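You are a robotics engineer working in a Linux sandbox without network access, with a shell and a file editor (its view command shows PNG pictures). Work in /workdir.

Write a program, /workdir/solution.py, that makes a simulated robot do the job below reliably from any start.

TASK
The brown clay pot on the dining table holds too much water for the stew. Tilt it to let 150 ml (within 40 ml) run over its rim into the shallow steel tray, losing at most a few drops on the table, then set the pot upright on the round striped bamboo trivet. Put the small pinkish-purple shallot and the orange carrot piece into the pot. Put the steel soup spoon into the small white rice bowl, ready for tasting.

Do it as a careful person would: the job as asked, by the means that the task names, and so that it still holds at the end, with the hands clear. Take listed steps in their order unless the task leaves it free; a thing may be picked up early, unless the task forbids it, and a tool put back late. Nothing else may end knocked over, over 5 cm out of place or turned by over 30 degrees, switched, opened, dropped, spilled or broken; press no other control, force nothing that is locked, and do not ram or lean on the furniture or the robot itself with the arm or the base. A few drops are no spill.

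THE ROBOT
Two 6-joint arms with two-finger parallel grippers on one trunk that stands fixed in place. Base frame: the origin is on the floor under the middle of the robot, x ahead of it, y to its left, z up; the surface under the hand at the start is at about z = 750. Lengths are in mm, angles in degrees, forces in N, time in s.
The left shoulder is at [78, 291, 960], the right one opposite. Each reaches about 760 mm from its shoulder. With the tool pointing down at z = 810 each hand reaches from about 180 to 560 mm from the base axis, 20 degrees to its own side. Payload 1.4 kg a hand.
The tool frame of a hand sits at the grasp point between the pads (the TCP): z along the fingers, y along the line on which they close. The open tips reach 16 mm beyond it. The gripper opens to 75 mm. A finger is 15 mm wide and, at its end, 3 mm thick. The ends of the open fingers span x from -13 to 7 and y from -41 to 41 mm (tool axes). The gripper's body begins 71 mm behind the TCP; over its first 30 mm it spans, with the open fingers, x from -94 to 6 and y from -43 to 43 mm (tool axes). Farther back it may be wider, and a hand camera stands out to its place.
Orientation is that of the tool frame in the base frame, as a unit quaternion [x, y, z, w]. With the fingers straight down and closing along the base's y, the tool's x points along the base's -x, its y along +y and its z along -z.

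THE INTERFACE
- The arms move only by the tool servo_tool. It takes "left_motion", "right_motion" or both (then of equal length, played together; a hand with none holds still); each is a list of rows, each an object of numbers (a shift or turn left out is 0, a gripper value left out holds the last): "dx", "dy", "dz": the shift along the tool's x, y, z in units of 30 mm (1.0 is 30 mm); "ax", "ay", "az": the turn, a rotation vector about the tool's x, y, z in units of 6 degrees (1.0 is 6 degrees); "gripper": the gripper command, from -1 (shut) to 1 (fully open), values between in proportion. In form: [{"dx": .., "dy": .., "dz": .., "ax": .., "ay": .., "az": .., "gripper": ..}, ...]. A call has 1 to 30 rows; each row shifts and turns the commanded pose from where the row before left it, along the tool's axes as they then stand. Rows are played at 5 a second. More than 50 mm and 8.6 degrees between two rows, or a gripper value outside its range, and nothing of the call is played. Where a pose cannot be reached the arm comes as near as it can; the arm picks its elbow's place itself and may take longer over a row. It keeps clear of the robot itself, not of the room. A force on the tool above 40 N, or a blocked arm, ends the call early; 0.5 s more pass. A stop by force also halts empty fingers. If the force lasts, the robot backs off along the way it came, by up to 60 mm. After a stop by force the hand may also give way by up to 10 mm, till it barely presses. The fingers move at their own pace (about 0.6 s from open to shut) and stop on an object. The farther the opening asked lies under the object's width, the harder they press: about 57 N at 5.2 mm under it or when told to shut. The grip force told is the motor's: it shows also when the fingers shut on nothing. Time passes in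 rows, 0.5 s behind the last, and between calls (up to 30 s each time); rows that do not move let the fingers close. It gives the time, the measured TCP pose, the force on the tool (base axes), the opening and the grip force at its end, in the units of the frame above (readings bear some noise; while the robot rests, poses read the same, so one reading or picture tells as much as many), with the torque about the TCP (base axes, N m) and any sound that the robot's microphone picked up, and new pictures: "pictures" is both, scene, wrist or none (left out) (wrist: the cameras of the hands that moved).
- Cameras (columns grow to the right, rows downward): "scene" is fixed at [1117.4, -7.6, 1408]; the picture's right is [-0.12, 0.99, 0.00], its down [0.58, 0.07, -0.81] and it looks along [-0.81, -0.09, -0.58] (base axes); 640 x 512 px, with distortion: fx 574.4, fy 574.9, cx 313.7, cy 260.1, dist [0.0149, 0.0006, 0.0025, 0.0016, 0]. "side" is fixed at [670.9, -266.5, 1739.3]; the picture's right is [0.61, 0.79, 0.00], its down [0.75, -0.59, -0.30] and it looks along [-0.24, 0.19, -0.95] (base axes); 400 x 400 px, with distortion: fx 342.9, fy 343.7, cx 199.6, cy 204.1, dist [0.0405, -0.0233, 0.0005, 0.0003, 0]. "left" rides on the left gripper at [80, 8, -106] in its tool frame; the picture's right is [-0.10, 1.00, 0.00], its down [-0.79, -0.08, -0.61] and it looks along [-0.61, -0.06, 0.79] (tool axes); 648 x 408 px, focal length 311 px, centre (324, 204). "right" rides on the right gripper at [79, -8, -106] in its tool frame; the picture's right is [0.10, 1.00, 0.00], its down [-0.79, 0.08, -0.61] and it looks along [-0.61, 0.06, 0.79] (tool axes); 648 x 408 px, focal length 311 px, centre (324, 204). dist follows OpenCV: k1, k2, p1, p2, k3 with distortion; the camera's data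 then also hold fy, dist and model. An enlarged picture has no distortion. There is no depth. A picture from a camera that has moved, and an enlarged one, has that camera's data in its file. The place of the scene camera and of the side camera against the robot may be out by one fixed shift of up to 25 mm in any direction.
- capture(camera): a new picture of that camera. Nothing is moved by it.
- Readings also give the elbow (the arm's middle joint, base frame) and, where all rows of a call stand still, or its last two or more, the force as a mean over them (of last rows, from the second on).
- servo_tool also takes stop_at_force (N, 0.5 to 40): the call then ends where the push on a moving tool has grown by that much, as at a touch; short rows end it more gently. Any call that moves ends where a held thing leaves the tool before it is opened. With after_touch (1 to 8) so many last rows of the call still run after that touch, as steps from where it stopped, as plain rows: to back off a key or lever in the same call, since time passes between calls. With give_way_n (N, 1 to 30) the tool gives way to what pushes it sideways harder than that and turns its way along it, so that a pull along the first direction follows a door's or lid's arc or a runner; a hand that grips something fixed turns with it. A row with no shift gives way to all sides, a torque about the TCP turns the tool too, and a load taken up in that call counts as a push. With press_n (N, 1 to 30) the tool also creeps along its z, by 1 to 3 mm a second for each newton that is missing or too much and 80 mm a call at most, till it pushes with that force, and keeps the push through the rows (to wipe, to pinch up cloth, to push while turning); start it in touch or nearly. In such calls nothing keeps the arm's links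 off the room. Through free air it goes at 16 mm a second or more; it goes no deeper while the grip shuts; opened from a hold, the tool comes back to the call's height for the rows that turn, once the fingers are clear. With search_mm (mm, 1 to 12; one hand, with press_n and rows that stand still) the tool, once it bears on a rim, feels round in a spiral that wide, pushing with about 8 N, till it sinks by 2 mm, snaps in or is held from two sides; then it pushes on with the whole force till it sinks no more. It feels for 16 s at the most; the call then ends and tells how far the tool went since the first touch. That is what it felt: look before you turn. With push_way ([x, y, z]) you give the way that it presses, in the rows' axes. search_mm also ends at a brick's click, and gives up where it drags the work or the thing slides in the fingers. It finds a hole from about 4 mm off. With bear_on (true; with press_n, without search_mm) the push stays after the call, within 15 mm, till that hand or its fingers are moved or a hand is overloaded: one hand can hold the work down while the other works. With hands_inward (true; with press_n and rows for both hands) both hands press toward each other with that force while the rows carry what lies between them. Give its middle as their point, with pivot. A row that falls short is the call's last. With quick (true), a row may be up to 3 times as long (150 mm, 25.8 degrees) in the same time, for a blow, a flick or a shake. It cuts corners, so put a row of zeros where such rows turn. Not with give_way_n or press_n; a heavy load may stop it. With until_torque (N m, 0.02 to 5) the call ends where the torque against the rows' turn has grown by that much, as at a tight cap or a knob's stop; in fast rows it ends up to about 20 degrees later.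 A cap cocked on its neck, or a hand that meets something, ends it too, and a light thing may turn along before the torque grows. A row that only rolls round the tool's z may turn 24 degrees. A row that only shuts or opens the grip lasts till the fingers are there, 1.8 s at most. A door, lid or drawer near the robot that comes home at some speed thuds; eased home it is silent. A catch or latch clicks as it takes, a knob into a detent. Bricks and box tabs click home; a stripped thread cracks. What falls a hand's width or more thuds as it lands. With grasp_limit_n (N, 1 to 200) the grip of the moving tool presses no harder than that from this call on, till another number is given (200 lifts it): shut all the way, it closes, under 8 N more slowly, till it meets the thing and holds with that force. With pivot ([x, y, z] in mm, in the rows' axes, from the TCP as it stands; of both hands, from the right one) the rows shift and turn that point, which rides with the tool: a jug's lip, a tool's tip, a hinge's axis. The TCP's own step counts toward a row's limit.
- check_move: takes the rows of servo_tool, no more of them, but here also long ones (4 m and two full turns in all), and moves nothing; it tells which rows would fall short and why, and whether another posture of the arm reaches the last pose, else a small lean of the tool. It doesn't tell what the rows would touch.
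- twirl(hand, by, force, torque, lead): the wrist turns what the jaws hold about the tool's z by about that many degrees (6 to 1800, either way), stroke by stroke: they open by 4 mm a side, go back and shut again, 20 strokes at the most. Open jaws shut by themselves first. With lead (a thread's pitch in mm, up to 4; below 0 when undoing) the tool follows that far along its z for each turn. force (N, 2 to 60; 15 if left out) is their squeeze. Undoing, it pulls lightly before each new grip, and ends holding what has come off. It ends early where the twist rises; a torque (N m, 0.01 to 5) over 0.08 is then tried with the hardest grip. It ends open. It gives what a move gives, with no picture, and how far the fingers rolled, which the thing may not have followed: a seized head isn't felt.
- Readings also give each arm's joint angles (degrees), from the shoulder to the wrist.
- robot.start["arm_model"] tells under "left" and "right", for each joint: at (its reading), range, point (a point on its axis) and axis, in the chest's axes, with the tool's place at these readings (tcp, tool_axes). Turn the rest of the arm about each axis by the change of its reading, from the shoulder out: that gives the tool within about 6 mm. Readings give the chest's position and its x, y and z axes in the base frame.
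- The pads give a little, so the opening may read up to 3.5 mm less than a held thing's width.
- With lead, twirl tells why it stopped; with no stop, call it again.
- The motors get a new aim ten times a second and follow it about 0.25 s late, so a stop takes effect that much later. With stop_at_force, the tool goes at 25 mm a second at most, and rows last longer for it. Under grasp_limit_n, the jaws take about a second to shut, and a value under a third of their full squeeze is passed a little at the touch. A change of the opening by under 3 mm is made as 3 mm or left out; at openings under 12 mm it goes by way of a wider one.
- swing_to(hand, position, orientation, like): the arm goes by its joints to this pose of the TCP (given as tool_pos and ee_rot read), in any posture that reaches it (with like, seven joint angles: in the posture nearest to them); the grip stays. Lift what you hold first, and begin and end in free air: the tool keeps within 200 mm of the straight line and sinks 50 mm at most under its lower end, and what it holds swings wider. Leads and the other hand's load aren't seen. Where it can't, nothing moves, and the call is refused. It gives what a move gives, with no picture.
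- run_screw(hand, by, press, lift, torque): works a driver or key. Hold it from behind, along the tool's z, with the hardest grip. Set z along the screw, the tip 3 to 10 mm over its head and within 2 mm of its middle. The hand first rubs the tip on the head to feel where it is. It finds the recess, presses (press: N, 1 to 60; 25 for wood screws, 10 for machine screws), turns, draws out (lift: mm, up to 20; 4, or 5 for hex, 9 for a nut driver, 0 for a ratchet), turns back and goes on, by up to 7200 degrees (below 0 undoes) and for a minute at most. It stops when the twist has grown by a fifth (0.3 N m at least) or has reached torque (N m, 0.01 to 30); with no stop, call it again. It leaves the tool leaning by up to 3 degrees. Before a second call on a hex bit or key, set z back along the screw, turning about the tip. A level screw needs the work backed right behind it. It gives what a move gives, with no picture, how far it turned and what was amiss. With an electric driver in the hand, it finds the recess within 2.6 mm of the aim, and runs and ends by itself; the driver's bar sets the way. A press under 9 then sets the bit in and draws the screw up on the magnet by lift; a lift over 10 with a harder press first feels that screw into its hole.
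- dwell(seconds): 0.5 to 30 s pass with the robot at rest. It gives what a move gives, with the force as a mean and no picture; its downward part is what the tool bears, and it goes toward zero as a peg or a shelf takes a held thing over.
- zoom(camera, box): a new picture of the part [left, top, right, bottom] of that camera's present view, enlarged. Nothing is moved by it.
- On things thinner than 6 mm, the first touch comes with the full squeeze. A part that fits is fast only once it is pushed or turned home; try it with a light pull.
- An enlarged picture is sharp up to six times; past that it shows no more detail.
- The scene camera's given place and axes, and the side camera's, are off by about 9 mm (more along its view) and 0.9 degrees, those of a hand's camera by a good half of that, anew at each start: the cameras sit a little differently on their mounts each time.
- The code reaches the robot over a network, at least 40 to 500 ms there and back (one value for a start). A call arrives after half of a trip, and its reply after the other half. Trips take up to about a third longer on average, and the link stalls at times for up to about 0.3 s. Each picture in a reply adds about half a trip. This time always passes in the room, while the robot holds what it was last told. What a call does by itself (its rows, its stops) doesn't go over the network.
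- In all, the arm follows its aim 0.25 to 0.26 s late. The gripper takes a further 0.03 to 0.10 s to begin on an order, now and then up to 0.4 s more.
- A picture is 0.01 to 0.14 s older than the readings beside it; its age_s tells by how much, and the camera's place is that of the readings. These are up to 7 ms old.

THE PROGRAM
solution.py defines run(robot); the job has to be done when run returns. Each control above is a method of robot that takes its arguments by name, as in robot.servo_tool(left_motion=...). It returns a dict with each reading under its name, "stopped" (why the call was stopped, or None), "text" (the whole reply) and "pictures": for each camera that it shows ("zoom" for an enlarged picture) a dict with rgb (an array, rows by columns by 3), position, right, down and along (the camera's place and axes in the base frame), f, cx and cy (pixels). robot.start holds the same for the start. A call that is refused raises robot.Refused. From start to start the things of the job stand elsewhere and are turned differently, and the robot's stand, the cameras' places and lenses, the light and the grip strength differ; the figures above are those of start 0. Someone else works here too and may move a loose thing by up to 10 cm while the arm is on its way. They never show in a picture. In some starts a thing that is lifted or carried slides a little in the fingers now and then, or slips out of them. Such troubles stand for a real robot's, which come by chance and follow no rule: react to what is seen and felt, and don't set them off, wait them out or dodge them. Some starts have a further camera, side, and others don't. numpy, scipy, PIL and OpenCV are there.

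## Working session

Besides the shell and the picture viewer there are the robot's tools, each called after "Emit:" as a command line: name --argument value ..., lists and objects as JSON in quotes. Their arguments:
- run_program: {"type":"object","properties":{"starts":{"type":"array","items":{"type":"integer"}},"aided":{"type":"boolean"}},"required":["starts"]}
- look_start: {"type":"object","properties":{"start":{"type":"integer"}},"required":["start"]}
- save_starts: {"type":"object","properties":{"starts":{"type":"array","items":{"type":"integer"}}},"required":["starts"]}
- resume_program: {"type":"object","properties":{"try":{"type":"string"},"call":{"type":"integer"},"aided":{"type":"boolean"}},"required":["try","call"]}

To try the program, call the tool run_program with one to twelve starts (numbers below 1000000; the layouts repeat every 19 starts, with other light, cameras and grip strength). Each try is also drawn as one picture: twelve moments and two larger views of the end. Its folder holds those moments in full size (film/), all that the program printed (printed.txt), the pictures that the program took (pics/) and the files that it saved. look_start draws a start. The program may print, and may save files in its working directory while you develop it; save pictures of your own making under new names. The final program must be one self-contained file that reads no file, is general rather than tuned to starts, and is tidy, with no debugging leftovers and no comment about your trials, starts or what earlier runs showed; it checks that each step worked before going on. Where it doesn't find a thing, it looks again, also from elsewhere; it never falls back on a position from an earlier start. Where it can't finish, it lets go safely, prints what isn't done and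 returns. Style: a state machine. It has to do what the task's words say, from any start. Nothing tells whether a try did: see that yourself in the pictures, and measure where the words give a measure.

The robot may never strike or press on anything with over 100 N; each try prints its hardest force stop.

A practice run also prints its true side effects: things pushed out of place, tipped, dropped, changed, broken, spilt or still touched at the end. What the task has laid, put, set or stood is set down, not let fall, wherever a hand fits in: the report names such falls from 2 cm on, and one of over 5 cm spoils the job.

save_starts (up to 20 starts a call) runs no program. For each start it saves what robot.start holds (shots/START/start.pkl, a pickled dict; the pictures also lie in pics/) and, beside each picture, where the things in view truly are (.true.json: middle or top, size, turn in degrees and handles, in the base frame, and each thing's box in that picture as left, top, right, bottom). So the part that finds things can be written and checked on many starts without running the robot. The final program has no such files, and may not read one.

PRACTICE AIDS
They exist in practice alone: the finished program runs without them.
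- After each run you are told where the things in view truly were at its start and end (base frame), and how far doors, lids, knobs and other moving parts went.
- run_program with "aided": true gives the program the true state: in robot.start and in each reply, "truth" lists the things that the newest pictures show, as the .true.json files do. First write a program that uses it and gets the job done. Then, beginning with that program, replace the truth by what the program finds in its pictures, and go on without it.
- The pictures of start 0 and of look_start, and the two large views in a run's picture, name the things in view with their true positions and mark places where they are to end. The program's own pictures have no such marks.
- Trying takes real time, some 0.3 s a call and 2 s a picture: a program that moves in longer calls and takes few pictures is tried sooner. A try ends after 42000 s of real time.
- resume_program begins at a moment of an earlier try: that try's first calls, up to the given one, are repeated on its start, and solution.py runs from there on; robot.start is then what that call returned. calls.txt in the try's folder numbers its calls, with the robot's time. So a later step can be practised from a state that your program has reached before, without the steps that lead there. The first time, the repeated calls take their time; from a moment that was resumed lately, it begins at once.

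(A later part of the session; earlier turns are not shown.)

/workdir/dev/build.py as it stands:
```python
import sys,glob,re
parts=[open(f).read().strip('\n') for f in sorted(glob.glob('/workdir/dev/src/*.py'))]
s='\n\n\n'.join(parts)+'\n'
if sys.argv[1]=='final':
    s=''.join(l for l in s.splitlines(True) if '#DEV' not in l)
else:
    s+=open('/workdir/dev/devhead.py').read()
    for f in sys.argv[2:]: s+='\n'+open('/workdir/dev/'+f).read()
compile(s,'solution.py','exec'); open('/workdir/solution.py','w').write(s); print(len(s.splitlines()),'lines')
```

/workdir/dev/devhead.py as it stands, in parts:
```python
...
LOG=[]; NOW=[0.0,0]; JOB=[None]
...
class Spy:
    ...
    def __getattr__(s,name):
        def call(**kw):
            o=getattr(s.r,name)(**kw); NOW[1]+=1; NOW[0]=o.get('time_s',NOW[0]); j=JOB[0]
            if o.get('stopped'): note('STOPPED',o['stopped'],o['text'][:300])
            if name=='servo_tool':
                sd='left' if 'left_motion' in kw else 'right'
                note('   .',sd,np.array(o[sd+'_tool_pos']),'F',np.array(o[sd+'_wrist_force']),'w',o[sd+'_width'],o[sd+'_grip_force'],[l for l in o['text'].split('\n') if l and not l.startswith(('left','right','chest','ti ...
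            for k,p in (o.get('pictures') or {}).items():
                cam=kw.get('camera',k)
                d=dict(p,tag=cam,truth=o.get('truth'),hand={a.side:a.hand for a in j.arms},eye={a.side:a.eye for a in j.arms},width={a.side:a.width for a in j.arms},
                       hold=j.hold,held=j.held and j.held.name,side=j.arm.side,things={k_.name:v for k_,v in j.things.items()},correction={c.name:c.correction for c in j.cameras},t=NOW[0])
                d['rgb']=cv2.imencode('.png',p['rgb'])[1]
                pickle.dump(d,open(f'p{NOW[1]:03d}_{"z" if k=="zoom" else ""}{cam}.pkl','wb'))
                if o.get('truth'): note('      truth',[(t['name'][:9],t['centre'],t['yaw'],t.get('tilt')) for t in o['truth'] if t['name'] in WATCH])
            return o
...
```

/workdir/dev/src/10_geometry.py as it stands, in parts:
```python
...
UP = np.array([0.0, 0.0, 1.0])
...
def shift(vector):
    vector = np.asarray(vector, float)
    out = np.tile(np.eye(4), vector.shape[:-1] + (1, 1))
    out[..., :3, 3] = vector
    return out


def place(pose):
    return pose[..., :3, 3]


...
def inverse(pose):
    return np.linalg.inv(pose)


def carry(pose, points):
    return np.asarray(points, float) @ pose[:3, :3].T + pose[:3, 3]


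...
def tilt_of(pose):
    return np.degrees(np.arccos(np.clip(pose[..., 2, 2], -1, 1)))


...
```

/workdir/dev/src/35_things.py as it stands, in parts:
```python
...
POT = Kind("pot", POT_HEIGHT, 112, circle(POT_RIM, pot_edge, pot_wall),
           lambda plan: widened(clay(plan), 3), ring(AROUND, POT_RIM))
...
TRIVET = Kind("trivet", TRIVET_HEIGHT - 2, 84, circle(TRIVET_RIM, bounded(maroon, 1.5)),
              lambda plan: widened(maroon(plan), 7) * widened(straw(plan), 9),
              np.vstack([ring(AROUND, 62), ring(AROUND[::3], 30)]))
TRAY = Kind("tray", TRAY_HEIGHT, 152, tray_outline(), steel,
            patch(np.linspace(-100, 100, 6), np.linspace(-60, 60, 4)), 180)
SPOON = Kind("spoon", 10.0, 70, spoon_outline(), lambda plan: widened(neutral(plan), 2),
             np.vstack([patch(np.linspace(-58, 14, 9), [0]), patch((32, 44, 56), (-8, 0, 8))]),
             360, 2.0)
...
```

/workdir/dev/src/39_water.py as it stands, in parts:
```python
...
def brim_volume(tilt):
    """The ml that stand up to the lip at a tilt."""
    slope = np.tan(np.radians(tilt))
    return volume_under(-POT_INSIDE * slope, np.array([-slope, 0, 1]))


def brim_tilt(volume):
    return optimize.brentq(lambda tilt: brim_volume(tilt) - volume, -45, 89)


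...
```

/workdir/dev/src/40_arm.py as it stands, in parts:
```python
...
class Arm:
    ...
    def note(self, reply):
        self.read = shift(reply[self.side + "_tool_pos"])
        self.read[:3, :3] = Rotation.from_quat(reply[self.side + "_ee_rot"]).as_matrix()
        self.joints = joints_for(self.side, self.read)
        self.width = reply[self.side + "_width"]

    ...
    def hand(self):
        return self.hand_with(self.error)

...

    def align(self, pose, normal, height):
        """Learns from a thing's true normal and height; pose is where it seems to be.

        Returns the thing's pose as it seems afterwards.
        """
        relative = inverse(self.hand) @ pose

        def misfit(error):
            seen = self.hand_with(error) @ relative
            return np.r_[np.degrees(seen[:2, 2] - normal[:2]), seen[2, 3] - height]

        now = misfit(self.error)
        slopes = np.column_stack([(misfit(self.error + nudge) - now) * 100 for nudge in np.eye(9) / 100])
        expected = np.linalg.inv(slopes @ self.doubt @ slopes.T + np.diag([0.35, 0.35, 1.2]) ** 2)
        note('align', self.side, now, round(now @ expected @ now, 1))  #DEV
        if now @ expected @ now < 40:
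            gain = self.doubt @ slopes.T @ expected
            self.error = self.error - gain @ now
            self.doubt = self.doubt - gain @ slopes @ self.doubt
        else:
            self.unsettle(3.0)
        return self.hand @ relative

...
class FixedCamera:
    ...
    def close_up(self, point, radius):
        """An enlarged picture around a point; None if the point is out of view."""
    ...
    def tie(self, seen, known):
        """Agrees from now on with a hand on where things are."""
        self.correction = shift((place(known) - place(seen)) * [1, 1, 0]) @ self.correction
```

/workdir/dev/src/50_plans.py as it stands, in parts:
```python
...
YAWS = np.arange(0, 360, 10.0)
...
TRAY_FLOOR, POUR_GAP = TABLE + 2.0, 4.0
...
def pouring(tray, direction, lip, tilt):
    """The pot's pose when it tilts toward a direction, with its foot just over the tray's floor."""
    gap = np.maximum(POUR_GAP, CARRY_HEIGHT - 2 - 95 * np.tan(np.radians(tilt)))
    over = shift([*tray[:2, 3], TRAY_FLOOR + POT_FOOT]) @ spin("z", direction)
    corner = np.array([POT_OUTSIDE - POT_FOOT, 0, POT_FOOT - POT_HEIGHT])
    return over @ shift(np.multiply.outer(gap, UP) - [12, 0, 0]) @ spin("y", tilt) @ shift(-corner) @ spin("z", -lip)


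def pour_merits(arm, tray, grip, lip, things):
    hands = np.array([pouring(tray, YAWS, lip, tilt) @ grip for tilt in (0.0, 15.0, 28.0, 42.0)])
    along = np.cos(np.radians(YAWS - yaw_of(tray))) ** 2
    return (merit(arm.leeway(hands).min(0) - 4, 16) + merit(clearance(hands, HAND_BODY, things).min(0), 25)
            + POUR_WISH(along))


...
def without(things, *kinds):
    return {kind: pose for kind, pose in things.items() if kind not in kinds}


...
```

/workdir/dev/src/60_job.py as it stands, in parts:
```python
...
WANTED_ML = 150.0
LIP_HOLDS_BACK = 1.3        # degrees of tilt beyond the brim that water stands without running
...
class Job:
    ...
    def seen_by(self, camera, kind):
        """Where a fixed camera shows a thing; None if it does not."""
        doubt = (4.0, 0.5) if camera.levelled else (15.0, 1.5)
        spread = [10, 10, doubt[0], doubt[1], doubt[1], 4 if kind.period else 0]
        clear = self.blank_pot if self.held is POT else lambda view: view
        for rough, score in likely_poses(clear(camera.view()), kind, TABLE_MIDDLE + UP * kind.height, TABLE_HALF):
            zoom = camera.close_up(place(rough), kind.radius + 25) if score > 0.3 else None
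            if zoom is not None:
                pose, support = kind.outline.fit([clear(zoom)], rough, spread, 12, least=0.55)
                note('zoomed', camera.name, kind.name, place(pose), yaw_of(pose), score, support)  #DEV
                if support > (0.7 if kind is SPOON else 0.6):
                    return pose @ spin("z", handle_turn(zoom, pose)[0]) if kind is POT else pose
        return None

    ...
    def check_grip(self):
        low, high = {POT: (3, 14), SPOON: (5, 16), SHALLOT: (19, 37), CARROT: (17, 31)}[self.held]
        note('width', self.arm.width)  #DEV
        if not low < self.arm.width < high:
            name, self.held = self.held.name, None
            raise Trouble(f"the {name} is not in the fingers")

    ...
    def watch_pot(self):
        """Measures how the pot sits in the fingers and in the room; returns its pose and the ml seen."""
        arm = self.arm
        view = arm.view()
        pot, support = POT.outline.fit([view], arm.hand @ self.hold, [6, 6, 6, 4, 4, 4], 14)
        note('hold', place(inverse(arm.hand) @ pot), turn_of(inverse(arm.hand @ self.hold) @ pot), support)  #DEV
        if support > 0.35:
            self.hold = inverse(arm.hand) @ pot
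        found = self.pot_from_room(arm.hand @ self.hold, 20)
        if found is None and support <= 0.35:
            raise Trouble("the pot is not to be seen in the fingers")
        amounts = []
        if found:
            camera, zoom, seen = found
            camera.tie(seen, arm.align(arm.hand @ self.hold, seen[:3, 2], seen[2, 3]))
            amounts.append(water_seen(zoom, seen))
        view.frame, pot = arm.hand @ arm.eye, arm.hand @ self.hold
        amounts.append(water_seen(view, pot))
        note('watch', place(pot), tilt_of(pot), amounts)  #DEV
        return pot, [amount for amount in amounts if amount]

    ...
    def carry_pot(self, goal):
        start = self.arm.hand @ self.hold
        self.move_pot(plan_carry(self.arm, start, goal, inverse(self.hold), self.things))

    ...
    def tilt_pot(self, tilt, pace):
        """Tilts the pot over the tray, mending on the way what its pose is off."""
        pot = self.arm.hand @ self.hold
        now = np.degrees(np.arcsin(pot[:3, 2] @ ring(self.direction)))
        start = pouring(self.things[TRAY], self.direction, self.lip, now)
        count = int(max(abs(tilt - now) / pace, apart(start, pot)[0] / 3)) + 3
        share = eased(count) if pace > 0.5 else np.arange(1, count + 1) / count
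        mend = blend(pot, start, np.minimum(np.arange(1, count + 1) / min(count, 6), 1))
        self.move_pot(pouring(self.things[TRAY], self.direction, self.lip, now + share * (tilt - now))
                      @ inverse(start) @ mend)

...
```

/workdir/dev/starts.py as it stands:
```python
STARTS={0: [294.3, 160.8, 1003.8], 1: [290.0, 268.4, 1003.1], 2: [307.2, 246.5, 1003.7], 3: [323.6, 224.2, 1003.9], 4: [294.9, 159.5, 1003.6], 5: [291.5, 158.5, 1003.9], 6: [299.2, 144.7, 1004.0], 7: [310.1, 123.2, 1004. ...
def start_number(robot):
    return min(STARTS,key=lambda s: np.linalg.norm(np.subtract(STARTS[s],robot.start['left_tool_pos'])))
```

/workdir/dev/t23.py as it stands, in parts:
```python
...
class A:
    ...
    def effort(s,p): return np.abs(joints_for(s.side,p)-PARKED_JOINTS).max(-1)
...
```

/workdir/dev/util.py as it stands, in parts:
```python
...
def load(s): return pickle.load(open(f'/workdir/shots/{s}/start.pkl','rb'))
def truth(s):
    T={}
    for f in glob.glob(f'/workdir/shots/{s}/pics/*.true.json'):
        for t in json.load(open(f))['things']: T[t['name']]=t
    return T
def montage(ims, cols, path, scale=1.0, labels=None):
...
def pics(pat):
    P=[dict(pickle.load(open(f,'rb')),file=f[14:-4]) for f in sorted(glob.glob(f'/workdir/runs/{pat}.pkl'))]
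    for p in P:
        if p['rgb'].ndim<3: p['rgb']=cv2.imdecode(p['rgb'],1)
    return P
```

View /workdir/view/a.png

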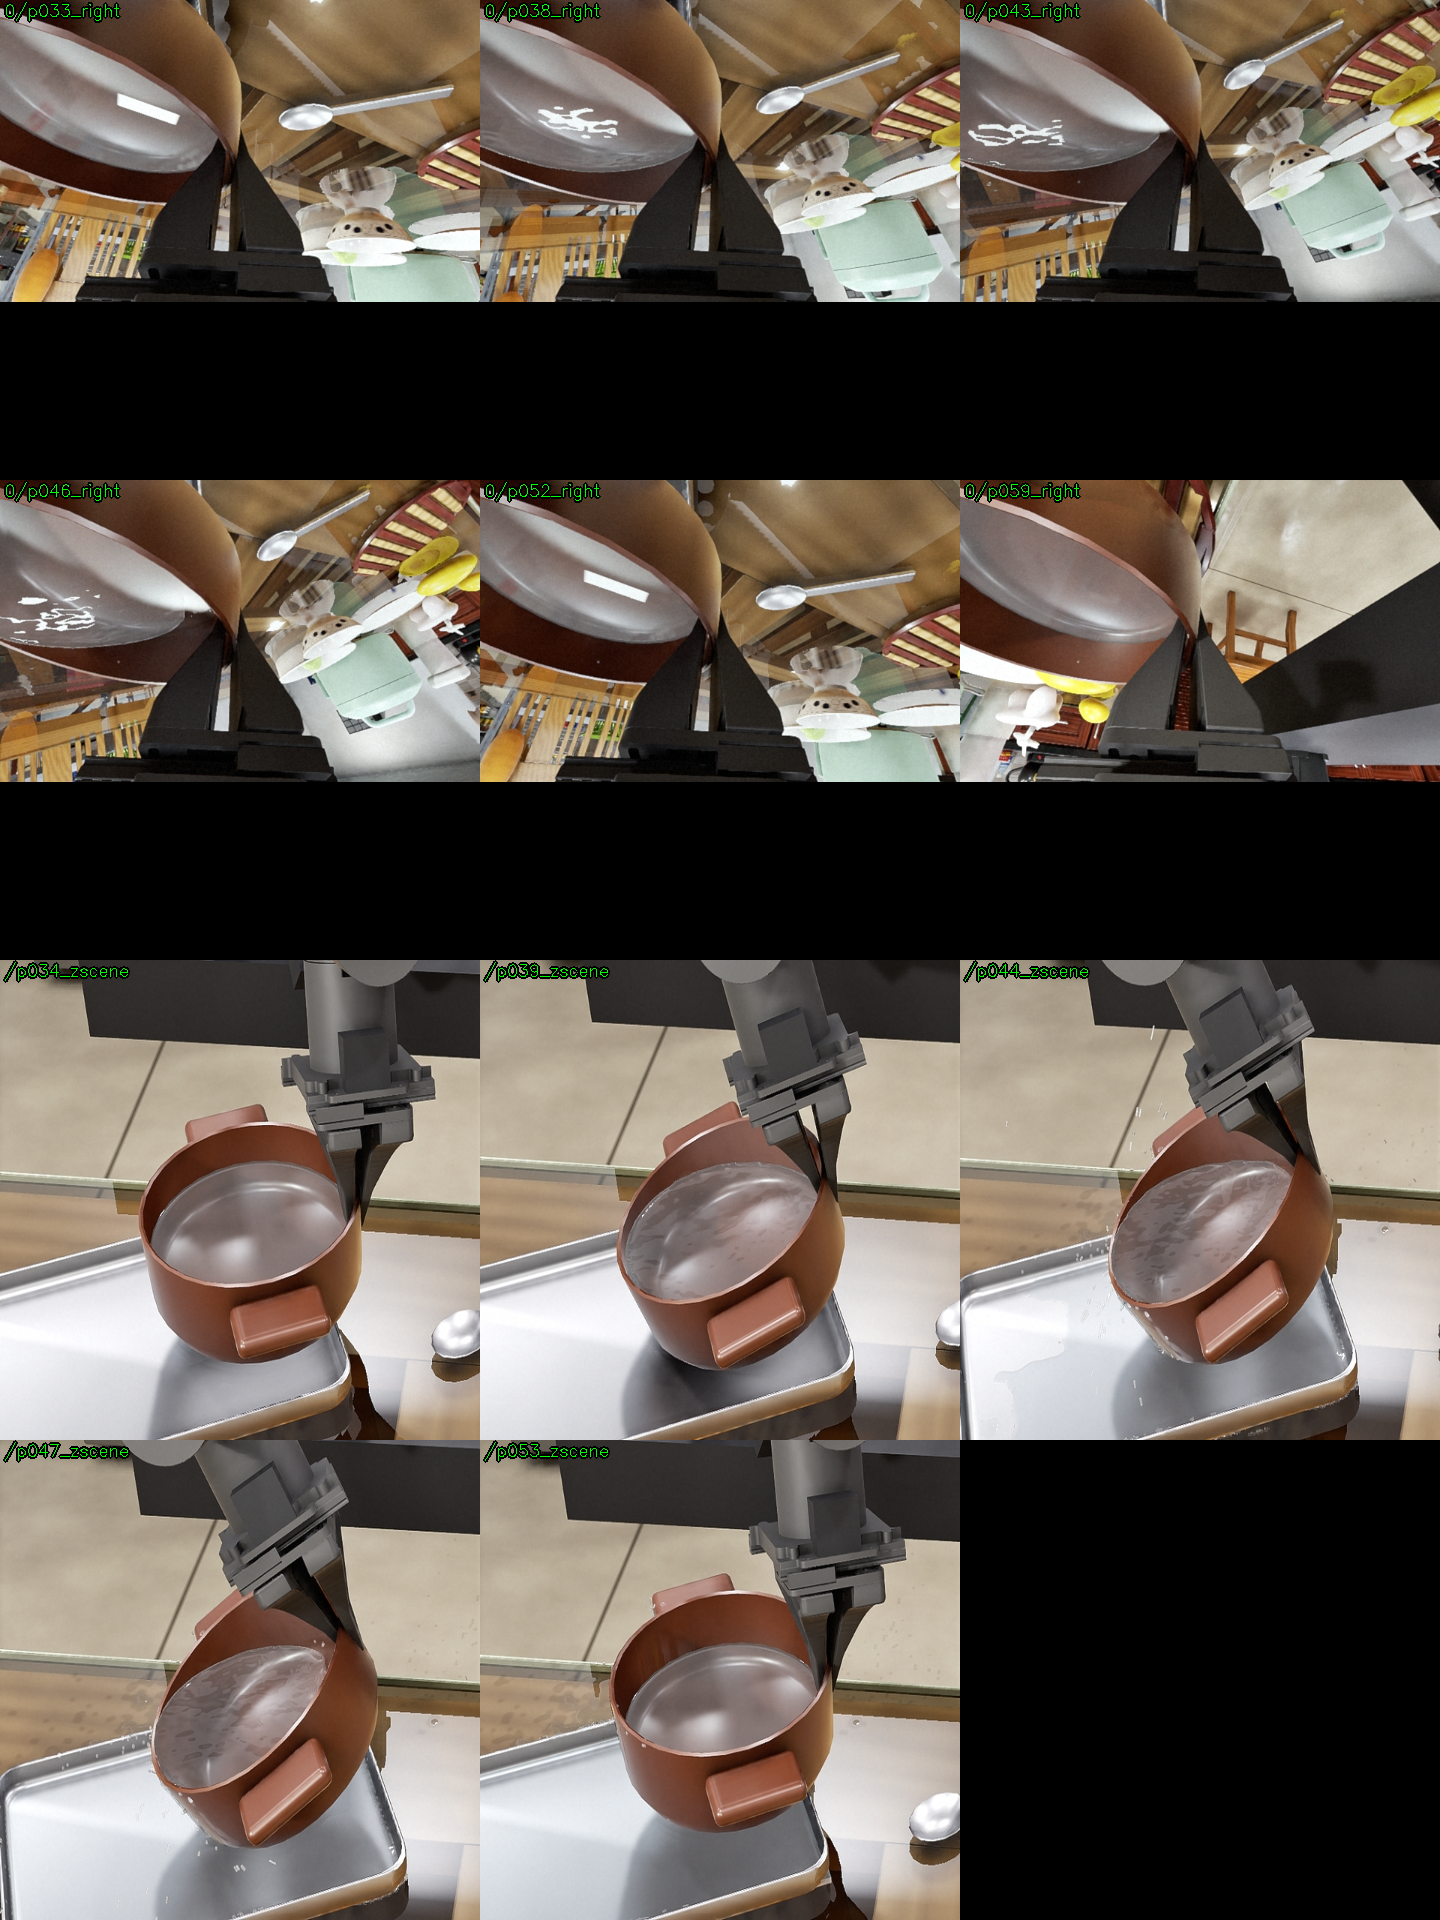

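```bash
cd /workdir/dev; python3 - <<'E'
from lib import *
P=pics('007_start0/p044*')+pics('007_start0/p047*')
print([p['rgb'].shape for p in P])
montage([cv2.resize(p['rgb'][p['rgb'].shape[0]//5:],None,fx=1000/p['rgb'].shape[1],fy=1000/p['rgb'].shape[1],interpolation=cv2.INTER_CUBIC) for p in P],2,'../view/a.png')
E
cat ../runs/007_start0/calls.txt | sed -n '36,52p' | cut -c1-200; ls ../runs/007_start0/film
```

```text
[(512, 640, 3), (512, 640, 3)]
36 47.6 s zoom
37 51.2 s servo_tool
38 51.5 s capture
39 52.2 s zoom
40 55.0 s servo_tool
41 62.0 s servo_tool
42 64.1 s servo_tool
43 64.6 s capture
44 65.2 s zoom
45 69.5 s servo_tool
46 70.0 s capture
47 70.6 s zoom
48 73.5 s dwell
49 76.2 s servo_tool
50 78.6 s dwell
51 82.5 s servo_tool
52 82.8 s capture
00_0s.png
01_11s.png
02_15s.png
03_25s.png
04_40s.png
05_62s.png
06_84s.png
07_98s.png
08_111s.png
09_128s.png
10_148s.png
11_167s.png
```

View /workdir/view/a.png

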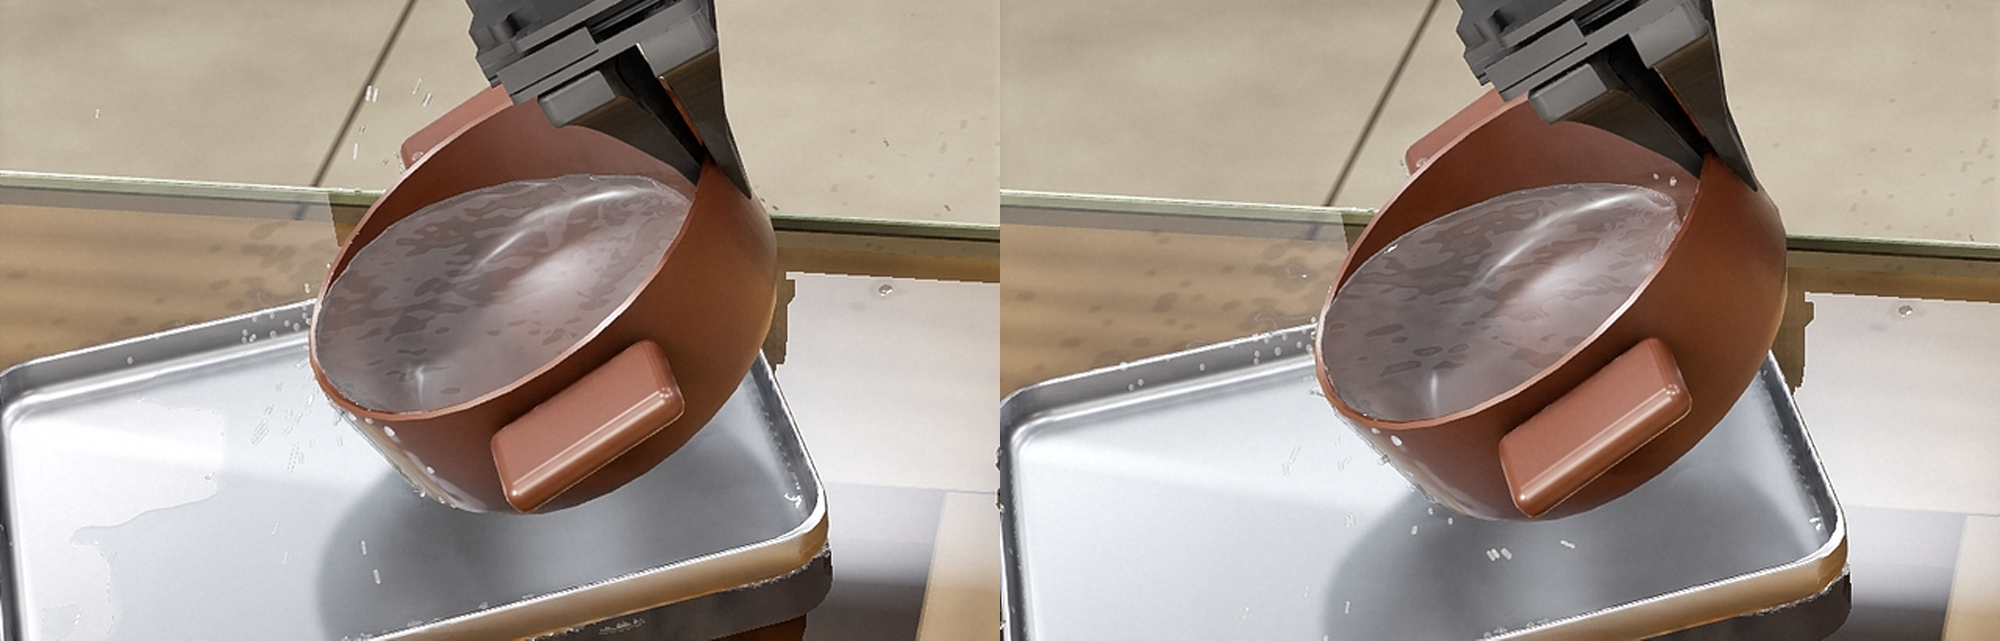

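Emit:
save_starts --starts '[19,38,57,76,95,114,133,152,171,190,209,228]'

```text
shots/19: start.pkl, pics/000_scene.true.json, pics/000_right.true.json, pics/000_left.true.json, pics/000_side.true.json
shots/38: start.pkl, pics/000_scene.true.json, pics/000_right.true.json, pics/000_left.true.json, pics/000_side.true.json
shots/57: start.pkl, pics/000_scene.true.json, pics/000_right.true.json, pics/000_left.true.json, pics/000_side.true.json
shots/76: start.pkl, pics/000_scene.true.json, pics/000_right.true.json, pics/000_left.true.json, pics/000_side.true.json
shots/95: start.pkl, pics/000_scene.true.json, pics/000_right.true.json, pics/000_left.true.json, pics/000_side.true.json
shots/114: start.pkl, pics/000_scene.true.json, pics/000_right.true.json, pics/000_left.true.json, pics/000_side.true.json
shots/133: start.pkl, pics/000_scene.true.json, pics/000_right.true.json, pics/000_left.true.json, pics/000_side.true.json
shots/152: start.pkl, pics/000_scene.true.json, pics/000_right.true.json, pics/000_left.true.json, pics/000_side.true.json
shots/171: start.pkl, pics/000_scene.true.json, pics/000_right.true.json, pics/000_left.true.json, pics/000_side.true.json
shots/190: start.pkl, pics/000_scene.true.json, pics/000_right.true.json, pics/000_left.true.json, pics/000_side.true.json
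shots/209: start.pkl, pics/000_scene.true.json, pics/000_right.true.json, pics/000_left.true.json, pics/000_side.true.json
shots/228: start.pkl, pics/000_scene.true.json, pics/000_right.true.json, pics/000_left.true.json, pics/000_side.true.json
```

```bash
cd /workdir/dev; python3 - <<'E'
p='src/60_job.py'; s=open(p).read()
s=s.replace("{POT: (3, 14),","{POT: (1.5, 14),")
s=s.replace("if support > (0.7 if kind is SPOON else 0.6):","if support > (0.62 if kind is TRIVET else 0.74):")
s=s.replace("camera.tie(seen, arm.align(arm.hand @ self.hold, seen[:3, 2], seen[2, 3]))","arm.align(arm.hand @ self.hold, seen[:3, 2], seen[2, 3], 8.0)")
s=s.replace("""                      @ inverse(start) @ mend)""","""                      @ inverse(start) @ mend, touching=POUR_GAP < 1)""")
open(p,'w').write(s)
p='src/40_arm.py'; s=open(p).read()
s=s.replace("def align(self, pose, normal, height):","def align(self, pose, normal, height, vague=1.2):").replace("np.diag([0.35, 0.35, 1.2])","np.diag([0.35, 0.35, vague])")
open(p,'w').write(s)
p='devhead.py'; s=open(p).read()
s=s.replace("            if o.get('stopped')","            if o.get('truth'): TRUTH.update({t['name']:t for t in o['truth']})\n            if o.get('stopped')").replace("LOG=[];","TRUTH={}; LOG=[];")
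open(p,'w').write(s)
E
python3 - <<'E'
from lib import *
for s in [0]+list(range(19,229,19)):
    d=load(s); T=truth(s); print(s,d['left_tool_pos'],round(d['pictures']['scene']['f'],2),list(d['pictures']),T['clay pot']['centre'],T['clay pot']['yaw'],T['steel tray']['centre'],T['steel tray']['yaw'])
E
```

```text
0 [294.3, 160.8, 1003.8] 574.4 ['scene', 'right', 'left', 'side'] [539.0, -16.0, 780.0] 78.0 [429.0, -312.0, 759.0] -64.0
19 [305.3, 133.9, 1004.1] 615.2 ['scene', 'right', 'left', 'side'] [539.0, -16.0, 780.0] 78.0 [429.0, -312.0, 759.0] -64.0
38 [290.9, 160.8, 1004.0] 490.3 ['scene', 'right', 'left', 'side'] [539.0, -16.0, 780.0] 78.0 [429.0, -312.0, 759.0] -64.0
57 [299.6, 146.1, 1004.1] 627.0 ['scene', 'right', 'left', 'side'] [539.0, -16.0, 780.0] 78.0 [429.0, -312.0, 759.0] -64.0
76 [280.8, 180.3, 1003.8] 585.0 ['scene', 'right', 'left', 'side'] [539.0, -16.0, 780.0] 78.0 [429.0, -312.0, 759.0] -64.0
95 [303.7, 134.6, 1004.7] 621.4 ['scene', 'right', 'left', 'side'] [539.0, -16.0, 780.0] 78.0 [429.0, -312.0, 759.0] -64.0
114 [289.6, 163.8, 1004.3] 564.9 ['scene', 'right', 'left', 'side'] [539.0, -16.0, 780.0] 78.0 [429.0, -312.0, 759.0] -64.0
133 [289.0, 165.4, 1004.2] 612.7 ['scene', 'right', 'left', 'side'] [539.0, -16.0, 780.0] 78.0 [429.0, -312.0, 759.0] -64.0
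152 [301.4, 141.2, 1004.5] 521.7 ['scene', 'right', 'left', 'side'] [539.0, -16.0, 780.0] 78.0 [429.0, -312.0, 759.0] -64.0
171 [307.0, 130.2, 1004.1] 504.8 ['scene', 'right', 'left', 'side'] [539.0, -16.0, 780.0] 78.0 [429.0, -312.0, 759.0] -64.0
190 [294.3, 156.2, 1003.8] 455.2 ['scene', 'right', 'left', 'side'] [539.0, -16.0, 780.0] 78.0 [429.0, -312.0, 759.0] -64.0
209 [292.3, 158.0, 1004.0] 486.4 ['scene', 'right', 'left', 'side'] [539.0, -16.0, 780.0] 78.0 [429.0, -312.0, 759.0] -64.0
228 [283.4, 178.1, 1003.3] 604.5 ['scene', 'right', 'left', 'side'] [539.0, -16.0, 780.0] 78.0 [429.0, -312.0, 759.0] -64.0
```

```bash
cd /workdir/dev; python3 - <<'E'
from util import *
T={int(s):round(load(s)['pictures']['scene']['f'],3) for s in os.listdir('../shots')}
open('starts.py','w').write('STARTS='+repr(T)+'''
def start_number(robot):
    return min(STARTS,key=lambda s: abs(STARTS[s]-robot.start['pictures']['scene']['f']))
''')
E
cat > wet.py <<'E'
WATCH=('clay pot',)
# start: (long +1 / short -1, gap, pace)
VARIANTS={19:(1,2,.2),38:(-1,2,.2),57:(-1,-4,.2),76:(-1,2,.06),95:(-1,2,.5),114:(-1,2,1.5),133:(1,2,.5),152:(1,2,1.5),171:(1,-4,.06),190:(-1,-4,1.5),209:(1,-4,.5),228:(0,2,.5)}
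def setup(job,robot):
    global POUR_WISH,POUR_PACE,POUR_GAP
    n=start_number(robot)
    wish,POUR_GAP,POUR_PACE=VARIANTS[n]
    POUR_WISH=lambda along: 1.5*wish*(along-(wish>0))
    note('variant',n,wish,POUR_GAP,POUR_PACE)
    job.todo=job.todo[:1]; job.clear_hands=None
    watch=job.watch_pot
    def watch_true():
        pot,amounts=watch(); dz=TRUTH['clay pot']['centre'][2]-carry(pot,[0,0,-30])[2]; note('dz',dz)
        job.arm.error[8]+=dz
        return job.arm.hand@job.hold,amounts
    job.watch_pot=watch_true
    def shot(): job.cameras[0].close_up(place(job.things[TRAY])+30*UP,190)
    def pour():
        first=brim_tilt(job.water); last=brim_tilt(job.full-WANTED_ML)+1.8; note('tilts',first,last)
        job.tilt_pot(first-6,1.6); job.watch_pot(); job.tilt_pot(first-2,0.8); job.watch_pot()
        if POUR_PACE<.3:
            for t in np.linspace(first-2,last,4)[1:-1]: job.tilt_pot(t,POUR_PACE); shot()
        job.tilt_pot(last,POUR_PACE); shot(); pot,_=job.watch_pot()
        job.robot.dwell(seconds=1.0); shot()
        job.water=min(job.water,brim_volume(tilt_of(pot)-LIP_HOLDS_BACK)); note('expected',job.full-job.water)
        job.tilt_pot(tilt_of(pot)-7,1.0); job.robot.dwell(seconds=1.0); job.tilt_pot(0.0,1.6)
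        job.robot.dwell(seconds=1.0); _,am=job.watch_pot(); note('poured',[job.full-a for a in am]); shot()
        job.cameras[-1].close_up(place(job.things[TRAY]),260)
        job.todo=[]
    job.pour=pour
    if wish==0:
        def carry_to_tray():
            job.things[TRAY]=shift([*job.cleared[:2],768])
            tray,grip=job.things[TRAY],inverse(job.hold)
            m=pour_merits(job.arm,tray,grip,job.lip,without(job.things,TRAY))-0.02*job.arm.effort(pouring(tray,YAWS,job.lip,0.0)@grip)
            job.direction=YAWS[m.argmax()]; job.carry_pot(pouring(tray,job.direction,job.lip,0.0)); job.watch_pot(); return job.pour
        job.carry_to_tray=carry_to_tray
    job.recover=None
E
python3 build.py dev starts.py wet.py
```

```text
1848 lines
```

Emit:
run_program --starts '[19,38,57,76,95,114,133,152,171,190,209,228]' --aided true

```text
start 19: the program ran to its end; ended at 65 s after 63 calls; force stops 0; side effects: clay pot is still touched; picture: runs/009_start19/film.png
truly, at the start (base frame, mm): clay pot middle [539.0, -16.0, 780.0], turned 78.0 degrees; steel tray middle [429.0, -312.0, 759.0], turned -64.0 degrees; bamboo trivet middle [340.0, 140.0, 754.0], turned 1.0 degrees; shallot middle [566.0, 220.0, 778.0], turned 79.0 degrees; carrot piece middle [570.0, 179.0, 775.0], turned 90.0 degrees; soup spoon middle [368.0, -60.0, 754.0], turned -45.0 degrees; rice bowl middle [570.0, 190.0, 782.0], turned 90.0 degrees; yellow mango middle [370.0, 400.0, 778.0], turned 160.0 degrees
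truly, at the end (base frame, mm): clay pot middle [399.0, -238.0, 811.0], turned 21.0 degrees; steel tray middle [429.0, -312.0, 759.0], turned -64.0 degrees; bamboo trivet middle [340.0, 140.0, 754.0], turned 1.0 degrees; shallot middle [566.0, 220.0, 778.0], turned 79.0 degrees; carrot piece middle [570.0, 179.0, 775.0], turned 90.0 degrees; soup spoon middle [368.0, -60.0, 754.0], turned -45.0 degrees; rice bowl middle [570.0, 190.0, 782.0], turned 90.0 degrees; yellow mango middle [370.0, 400.0, 778.0], turned 160.0 degrees; yellow mango middle [360.0, 680.0, 778.0], turned 100.0 degrees; knotted fruit bag middle [493.0, 670.0, 790.0], turned 89.0 degrees; dinner plate middle [530.0, 470.0, 760.0], turned 90.0 degrees
The job is done.

start 38: the program ran to its end; ended at 78 s after 63 calls; force stops 0; side effects: clay pot is still touched; picture: runs/009_start38/film.png
truly, at the start (base frame, mm): clay pot middle [539.0, -16.0, 780.0], turned 78.0 degrees; steel tray middle [429.0, -312.0, 759.0], turned -64.0 degrees; bamboo trivet middle [340.0, 140.0, 754.0], turned 1.0 degrees; shallot middle [566.0, 220.0, 778.0], turned 79.0 degrees; carrot piece middle [570.0, 179.0, 775.0], turned 90.0 degrees; soup spoon middle [368.0, -60.0, 754.0], turned -45.0 degrees; rice bowl middle [570.0, 190.0, 782.0], turned 90.0 degrees; yellow mango middle [370.0, 400.0, 778.0], turned 160.0 degrees
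truly, at the end (base frame, mm): clay pot middle [497.0, -268.0, 814.0], turned -61.0 degrees; steel tray middle [429.0, -312.0, 759.0], turned -64.0 degrees; bamboo trivet middle [340.0, 140.0, 754.0], turned 1.0 degrees; shallot middle [566.0, 220.0, 778.0], turned 79.0 degrees; carrot piece middle [570.0, 179.0, 775.0], turned 90.0 degrees; soup spoon middle [368.0, -60.0, 754.0], turned -45.0 degrees; rice bowl middle [570.0, 190.0, 782.0], turned 90.0 degrees; yellow mango middle [370.0, 400.0, 778.0], turned 160.0 degrees; yellow mango middle [360.0, 680.0, 778.0], turned 100.0 degrees; knotted fruit bag middle [493.0, 670.0, 790.0], turned 89.0 degrees; dinner plate middle [530.0, 470.0, 760.0], turned 90.0 degrees
The job is done.

start 57: the program ran to its end; ended at 83 s after 62 calls; force stops 0; side effects: clay pot is still touched; picture: runs/009_start57/film.png
truly, at the start (base frame, mm): clay pot middle [539.0, -16.0, 780.0], turned 78.0 degrees; steel tray middle [429.0, -312.0, 759.0], turned -64.0 degrees; bamboo trivet middle [340.0, 140.0, 754.0], turned 1.0 degrees; shallot middle [566.0, 220.0, 778.0], turned 79.0 degrees; carrot piece middle [570.0, 179.0, 775.0], turned 90.0 degrees; soup spoon middle [368.0, -60.0, 754.0], turned -45.0 degrees; rice bowl middle [570.0, 190.0, 782.0], turned 90.0 degrees; yellow mango middle [370.0, 400.0, 778.0], turned 160.0 degrees
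truly, at the end (base frame, mm): clay pot middle [498.0, -274.0, 812.0], turned -60.0 degrees; steel tray middle [429.0, -312.0, 759.0], turned -64.0 degrees; bamboo trivet middle [340.0, 140.0, 754.0], turned 1.0 degrees; shallot middle [566.0, 220.0, 778.0], turned 79.0 degrees; carrot piece middle [570.0, 179.0, 775.0], turned 90.0 degrees; soup spoon middle [368.0, -60.0, 754.0], turned -45.0 degrees; rice bowl middle [570.0, 190.0, 782.0], turned 90.0 degrees; yellow mango middle [370.0, 400.0, 778.0], turned 160.0 degrees; dinner plate middle [530.0, 470.0, 760.0], turned 90.0 degrees
The job is done.

start 76: the program ran to its end; ended at 105 s after 73 calls; force stops 0; side effects: clay pot is still touched; picture: runs/009_start76/film.png
truly, at the start (base frame, mm): clay pot middle [539.0, -16.0, 780.0], turned 78.0 degrees; steel tray middle [429.0, -312.0, 759.0], turned -64.0 degrees; bamboo trivet middle [340.0, 140.0, 754.0], turned 1.0 degrees; shallot middle [566.0, 220.0, 778.0], turned 79.0 degrees; carrot piece middle [570.0, 179.0, 775.0], turned 90.0 degrees; soup spoon middle [368.0, -60.0, 754.0], turned -45.0 degrees; rice bowl middle [570.0, 190.0, 782.0], turned 90.0 degrees; yellow mango middle [370.0, 400.0, 778.0], turned 160.0 degrees
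truly, at the end (base frame, mm): clay pot middle [498.0, -274.0, 816.0], turned -60.0 degrees; steel tray middle [429.0, -312.0, 759.0], turned -64.0 degrees; bamboo trivet middle [340.0, 140.0, 754.0], turned 1.0 degrees; shallot middle [566.0, 220.0, 778.0], turned 79.0 degrees; carrot piece middle [570.0, 179.0, 775.0], turned 90.0 degrees; soup spoon middle [368.0, -60.0, 754.0], turned -45.0 degrees; rice bowl middle [570.0, 190.0, 782.0], turned 90.0 degrees; yellow mango middle [370.0, 400.0, 778.0], turned 160.0 degrees; dinner plate middle [530.0, 470.0, 760.0], turned 90.0 degrees
The job is done.

start 95: the program ran to its end; ended at 56 s after 61 calls; force stops 0; side effects: clay pot is still touched; picture: runs/009_start95/film.png
truly, at the start (base frame, mm): clay pot middle [539.0, -16.0, 780.0], turned 78.0 degrees; steel tray middle [429.0, -312.0, 759.0], turned -64.0 degrees; bamboo trivet middle [340.0, 140.0, 754.0], turned 1.0 degrees; shallot middle [566.0, 220.0, 778.0], turned 79.0 degrees; carrot piece middle [570.0, 179.0, 775.0], turned 90.0 degrees; soup spoon middle [368.0, -60.0, 754.0], turned -45.0 degrees; rice bowl middle [570.0, 190.0, 782.0], turned 90.0 degrees; yellow mango middle [370.0, 400.0, 778.0], turned 160.0 degrees
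truly, at the end (base frame, mm): clay pot middle [492.0, -267.0, 814.0], turned -61.0 degrees; steel tray middle [429.0, -312.0, 759.0], turned -64.0 degrees; bamboo trivet middle [340.0, 140.0, 754.0], turned 1.0 degrees; shallot middle [566.0, 220.0, 778.0], turned 79.0 degrees; carrot piece middle [570.0, 179.0, 775.0], turned 90.0 degrees; soup spoon middle [368.0, -60.0, 754.0], turned -45.0 degrees; rice bowl middle [570.0, 190.0, 782.0], turned 90.0 degrees; yellow mango middle [370.0, 400.0, 778.0], turned 160.0 degrees; dinner plate middle [530.0, 470.0, 760.0], turned 90.0 degrees
The job is done.

start 114: the program ran to its end; ended at 46 s after 51 calls; force stops 0; side effects: clay pot is still touched; picture: runs/009_start114/film.png
truly, at the start (base frame, mm): clay pot middle [539.0, -16.0, 780.0], turned 78.0 degrees; steel tray middle [429.0, -312.0, 759.0], turned -64.0 degrees; bamboo trivet middle [340.0, 140.0, 754.0], turned 1.0 degrees; shallot middle [566.0, 220.0, 778.0], turned 79.0 degrees; carrot piece middle [570.0, 179.0, 775.0], turned 90.0 degrees; soup spoon middle [368.0, -60.0, 754.0], turned -45.0 degrees; rice bowl middle [570.0, 190.0, 782.0], turned 90.0 degrees; yellow mango middle [370.0, 400.0, 778.0], turned 160.0 degrees
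truly, at the end (base frame, mm): clay pot middle [473.0, -275.0, 811.0], turned -59.0 degrees; steel tray middle [429.0, -312.0, 759.0], turned -64.0 degrees; bamboo trivet middle [340.0, 140.0, 754.0], turned 1.0 degrees; shallot middle [566.0, 220.0, 778.0], turned 79.0 degrees; carrot piece middle [570.0, 179.0, 775.0], turned 90.0 degrees; soup spoon middle [368.0, -60.0, 754.0], turned -45.0 degrees; rice bowl middle [570.0, 190.0, 782.0], turned 90.0 degrees; yellow mango middle [370.0, 400.0, 778.0], turned 160.0 degrees; dinner plate middle [530.0, 470.0, 760.0], turned 90.0 degrees
Trouble: the pot is not to be seen in the fingers.
Not done: pour 150 ml into the tray.

start 133: the program ran to its end; ended at 57 s after 57 calls; force stops 0; side effects: clay pot is still touched; picture: runs/009_start133/film.png
truly, at the start (base frame, mm): clay pot middle [539.0, -16.0, 780.0], turned 78.0 degrees; steel tray middle [429.0, -312.0, 759.0], turned -64.0 degrees; bamboo trivet middle [340.0, 140.0, 754.0], turned 1.0 degrees; shallot middle [566.0, 220.0, 778.0], turned 79.0 degrees; carrot piece middle [570.0, 179.0, 775.0], turned 90.0 degrees; soup spoon middle [368.0, -60.0, 754.0], turned -45.0 degrees; rice bowl middle [570.0, 190.0, 782.0], turned 90.0 degrees; yellow mango middle [370.0, 400.0, 778.0], turned 160.0 degrees
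truly, at the end (base frame, mm): clay pot middle [401.0, -238.0, 813.0], turned 21.0 degrees; steel tray middle [429.0, -312.0, 759.0], turned -64.0 degrees; bamboo trivet middle [340.0, 140.0, 754.0], turned 1.0 degrees; shallot middle [566.0, 220.0, 778.0], turned 79.0 degrees; carrot piece middle [570.0, 179.0, 775.0], turned 90.0 degrees; soup spoon middle [368.0, -60.0, 754.0], turned -45.0 degrees; rice bowl middle [570.0, 190.0, 782.0], turned 90.0 degrees; yellow mango middle [370.0, 400.0, 778.0], turned 160.0 degrees; dinner plate middle [530.0, 470.0, 760.0], turned 90.0 degrees
The job is done.

start 152: the program ran to its end; ended at 77 s after 65 calls; force stops 0; side effects: clay pot is still touched; picture: runs/009_start152/film.png
truly, at the start (base frame, mm): clay pot middle [539.0, -16.0, 780.0], turned 78.0 degrees; steel tray middle [429.0, -312.0, 759.0], turned -64.0 degrees; bamboo trivet middle [340.0, 140.0, 754.0], turned 1.0 degrees; shallot middle [566.0, 220.0, 778.0], turned 79.0 degrees; carrot piece middle [570.0, 179.0, 775.0], turned 90.0 degrees; soup spoon middle [368.0, -60.0, 754.0], turned -45.0 degrees; rice bowl middle [570.0, 190.0, 782.0], turned 90.0 degrees; yellow mango middle [370.0, 400.0, 778.0], turned 160.0 degrees
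truly, at the end (base frame, mm): clay pot middle [392.0, -236.0, 812.0], turned 17.0 degrees; steel tray middle [429.0, -312.0, 759.0], turned -64.0 degrees; bamboo trivet middle [340.0, 140.0, 754.0], turned 1.0 degrees; shallot middle [566.0, 220.0, 778.0], turned 79.0 degrees; carrot piece middle [570.0, 179.0, 775.0], turned 90.0 degrees; soup spoon middle [368.0, -60.0, 754.0], turned -45.0 degrees; rice bowl middle [570.0, 190.0, 782.0], turned 90.0 degrees; yellow mango middle [370.0, 400.0, 778.0], turned 160.0 degrees; yellow mango middle [360.0, 680.0, 778.0], turned 100.0 degrees; knotted fruit bag middle [493.0, 670.0, 790.0], turned 89.0 degrees; dinner plate middle [530.0, 470.0, 760.0], turned 90.0 degrees
The job is done.

start 171: the program ran to its end; ended at 98 s after 73 calls; force stops 0; side effects: spilled 10 ml or g; clay pot is still touched; something was spilt; picture: runs/009_start171/film.png
truly, at the start (base frame, mm): clay pot middle [539.0, -16.0, 780.0], turned 78.0 degrees; steel tray middle [429.0, -312.0, 759.0], turned -64.0 degrees; bamboo trivet middle [340.0, 140.0, 754.0], turned 1.0 degrees; shallot middle [566.0, 220.0, 778.0], turned 79.0 degrees; carrot piece middle [570.0, 179.0, 775.0], turned 90.0 degrees; soup spoon middle [368.0, -60.0, 754.0], turned -45.0 degrees; rice bowl middle [570.0, 190.0, 782.0], turned 90.0 degrees; yellow mango middle [370.0, 400.0, 778.0], turned 160.0 degrees
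truly, at the end (base frame, mm): clay pot middle [406.0, -231.0, 812.0], turned 19.0 degrees; steel tray middle [430.0, -312.0, 759.0], turned -65.0 degrees; bamboo trivet middle [340.0, 140.0, 754.0], turned 1.0 degrees; shallot middle [566.0, 220.0, 778.0], turned 79.0 degrees; carrot piece middle [570.0, 179.0, 775.0], turned 90.0 degrees; soup spoon middle [368.0, -60.0, 754.0], turned -45.0 degrees; rice bowl middle [570.0, 190.0, 782.0], turned 90.0 degrees; yellow mango middle [370.0, 400.0, 778.0], turned 160.0 degrees; dinner plate middle [530.0, 470.0, 760.0], turned 90.0 degrees
The job is done.

start 190: the program ran to its end; ended at 65 s after 57 calls; force stops 0; side effects: clay pot is still touched; picture: runs/009_start190/film.png
truly, at the start (base frame, mm): clay pot middle [539.0, -16.0, 780.0], turned 78.0 degrees; steel tray middle [429.0, -312.0, 759.0], turned -64.0 degrees; bamboo trivet middle [340.0, 140.0, 754.0], turned 1.0 degrees; shallot middle [566.0, 220.0, 778.0], turned 79.0 degrees; carrot piece middle [570.0, 179.0, 775.0], turned 90.0 degrees; soup spoon middle [368.0, -60.0, 754.0], turned -45.0 degrees; rice bowl middle [570.0, 190.0, 782.0], turned 90.0 degrees; yellow mango middle [370.0, 400.0, 778.0], turned 160.0 degrees
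truly, at the end (base frame, mm): clay pot middle [494.0, -268.0, 816.0], turned -60.0 degrees; steel tray middle [429.0, -312.0, 759.0], turned -64.0 degrees; bamboo trivet middle [340.0, 140.0, 754.0], turned 1.0 degrees; shallot middle [566.0, 220.0, 778.0], turned 79.0 degrees; carrot piece middle [570.0, 179.0, 775.0], turned 90.0 degrees; soup spoon middle [368.0, -60.0, 754.0], turned -45.0 degrees; rice bowl middle [570.0, 190.0, 782.0], turned 90.0 degrees; yellow mango middle [370.0, 400.0, 778.0], turned 160.0 degrees; yellow mango middle [360.0, 680.0, 778.0], turned 100.0 degrees; knotted fruit bag middle [493.0, 670.0, 790.0], turned 89.0 degrees; dinner plate middle [530.0, 470.0, 760.0], turned 90.0 degrees
The job is done.

start 209: the program ran to its end; ended at 67 s after 56 calls; force stops 0; side effects: clay pot is still touched; picture: runs/009_start209/film.png
truly, at the start (base frame, mm): clay pot middle [539.0, -16.0, 780.0], turned 78.0 degrees; steel tray middle [429.0, -312.0, 759.0], turned -64.0 degrees; bamboo trivet middle [340.0, 140.0, 754.0], turned 1.0 degrees; shallot middle [566.0, 220.0, 778.0], turned 79.0 degrees; carrot piece middle [570.0, 179.0, 775.0], turned 90.0 degrees; soup spoon middle [368.0, -60.0, 754.0], turned -45.0 degrees; rice bowl middle [570.0, 190.0, 782.0], turned 90.0 degrees; yellow mango middle [370.0, 400.0, 778.0], turned 160.0 degrees
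truly, at the end (base frame, mm): clay pot middle [399.0, -233.0, 812.0], turned 21.0 degrees; steel tray middle [429.0, -312.0, 759.0], turned -65.0 degrees; bamboo trivet middle [340.0, 140.0, 754.0], turned 1.0 degrees; shallot middle [566.0, 220.0, 778.0], turned 79.0 degrees; carrot piece middle [570.0, 179.0, 775.0], turned 90.0 degrees; soup spoon middle [368.0, -60.0, 754.0], turned -45.0 degrees; rice bowl middle [570.0, 190.0, 782.0], turned 90.0 degrees; yellow mango middle [370.0, 400.0, 778.0], turned 160.0 degrees; yellow mango middle [360.0, 680.0, 778.0], turned 100.0 degrees; knotted fruit bag middle [493.0, 670.0, 790.0], turned 89.0 degrees; dinner plate middle [530.0, 470.0, 760.0], turned 90.0 degrees
The job is done.

start 228: the program ran to its end; ended at 60 s after 54 calls; force stops 0; side effects: spilled 98 ml or g; clay pot is still touched; something was spilt; picture: runs/009_start228/film.png
truly, at the start (base frame, mm): clay pot middle [539.0, -16.0, 780.0], turned 78.0 degrees; steel tray middle [429.0, -312.0, 759.0], turned -64.0 degrees; bamboo trivet middle [340.0, 140.0, 754.0], turned 1.0 degrees; shallot middle [566.0, 220.0, 778.0], turned 79.0 degrees; carrot piece middle [570.0, 179.0, 775.0], turned 90.0 degrees; soup spoon middle [368.0, -60.0, 754.0], turned -45.0 degrees; rice bowl middle [570.0, 190.0, 782.0], turned 90.0 degrees; yellow mango middle [370.0, 400.0, 778.0], turned 160.0 degrees
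truly, at the end (base frame, mm): clay pot middle [488.0, 44.0, 809.0], turned 39.0 degrees; steel tray middle [429.0, -312.0, 759.0], turned -64.0 degrees; bamboo trivet middle [340.0, 140.0, 754.0], turned 1.0 degrees; shallot middle [566.0, 219.0, 778.0], turned 79.0 degrees; carrot piece middle [570.0, 179.0, 775.0], turned 91.0 degrees; soup spoon middle [368.0, -60.0, 754.0], turned -45.0 degrees; rice bowl middle [570.0, 190.0, 782.0], turned 91.0 degrees; yellow mango middle [370.0, 400.0, 778.0], turned 160.0 degrees; yellow mango middle [360.0, 680.0, 778.0], turned 100.0 degrees; knotted fruit bag middle [493.0, 670.0, 790.0], turned 89.0 degrees; dinner plate middle [530.0, 470.0, 760.0], turned 90.0 degrees; white basket middle [740.0, 330.0, 778.0], turned 90.0 degrees; chayote middle [770.0, 350.0, 784.0], turned 50.0 degrees
The job is done.
```

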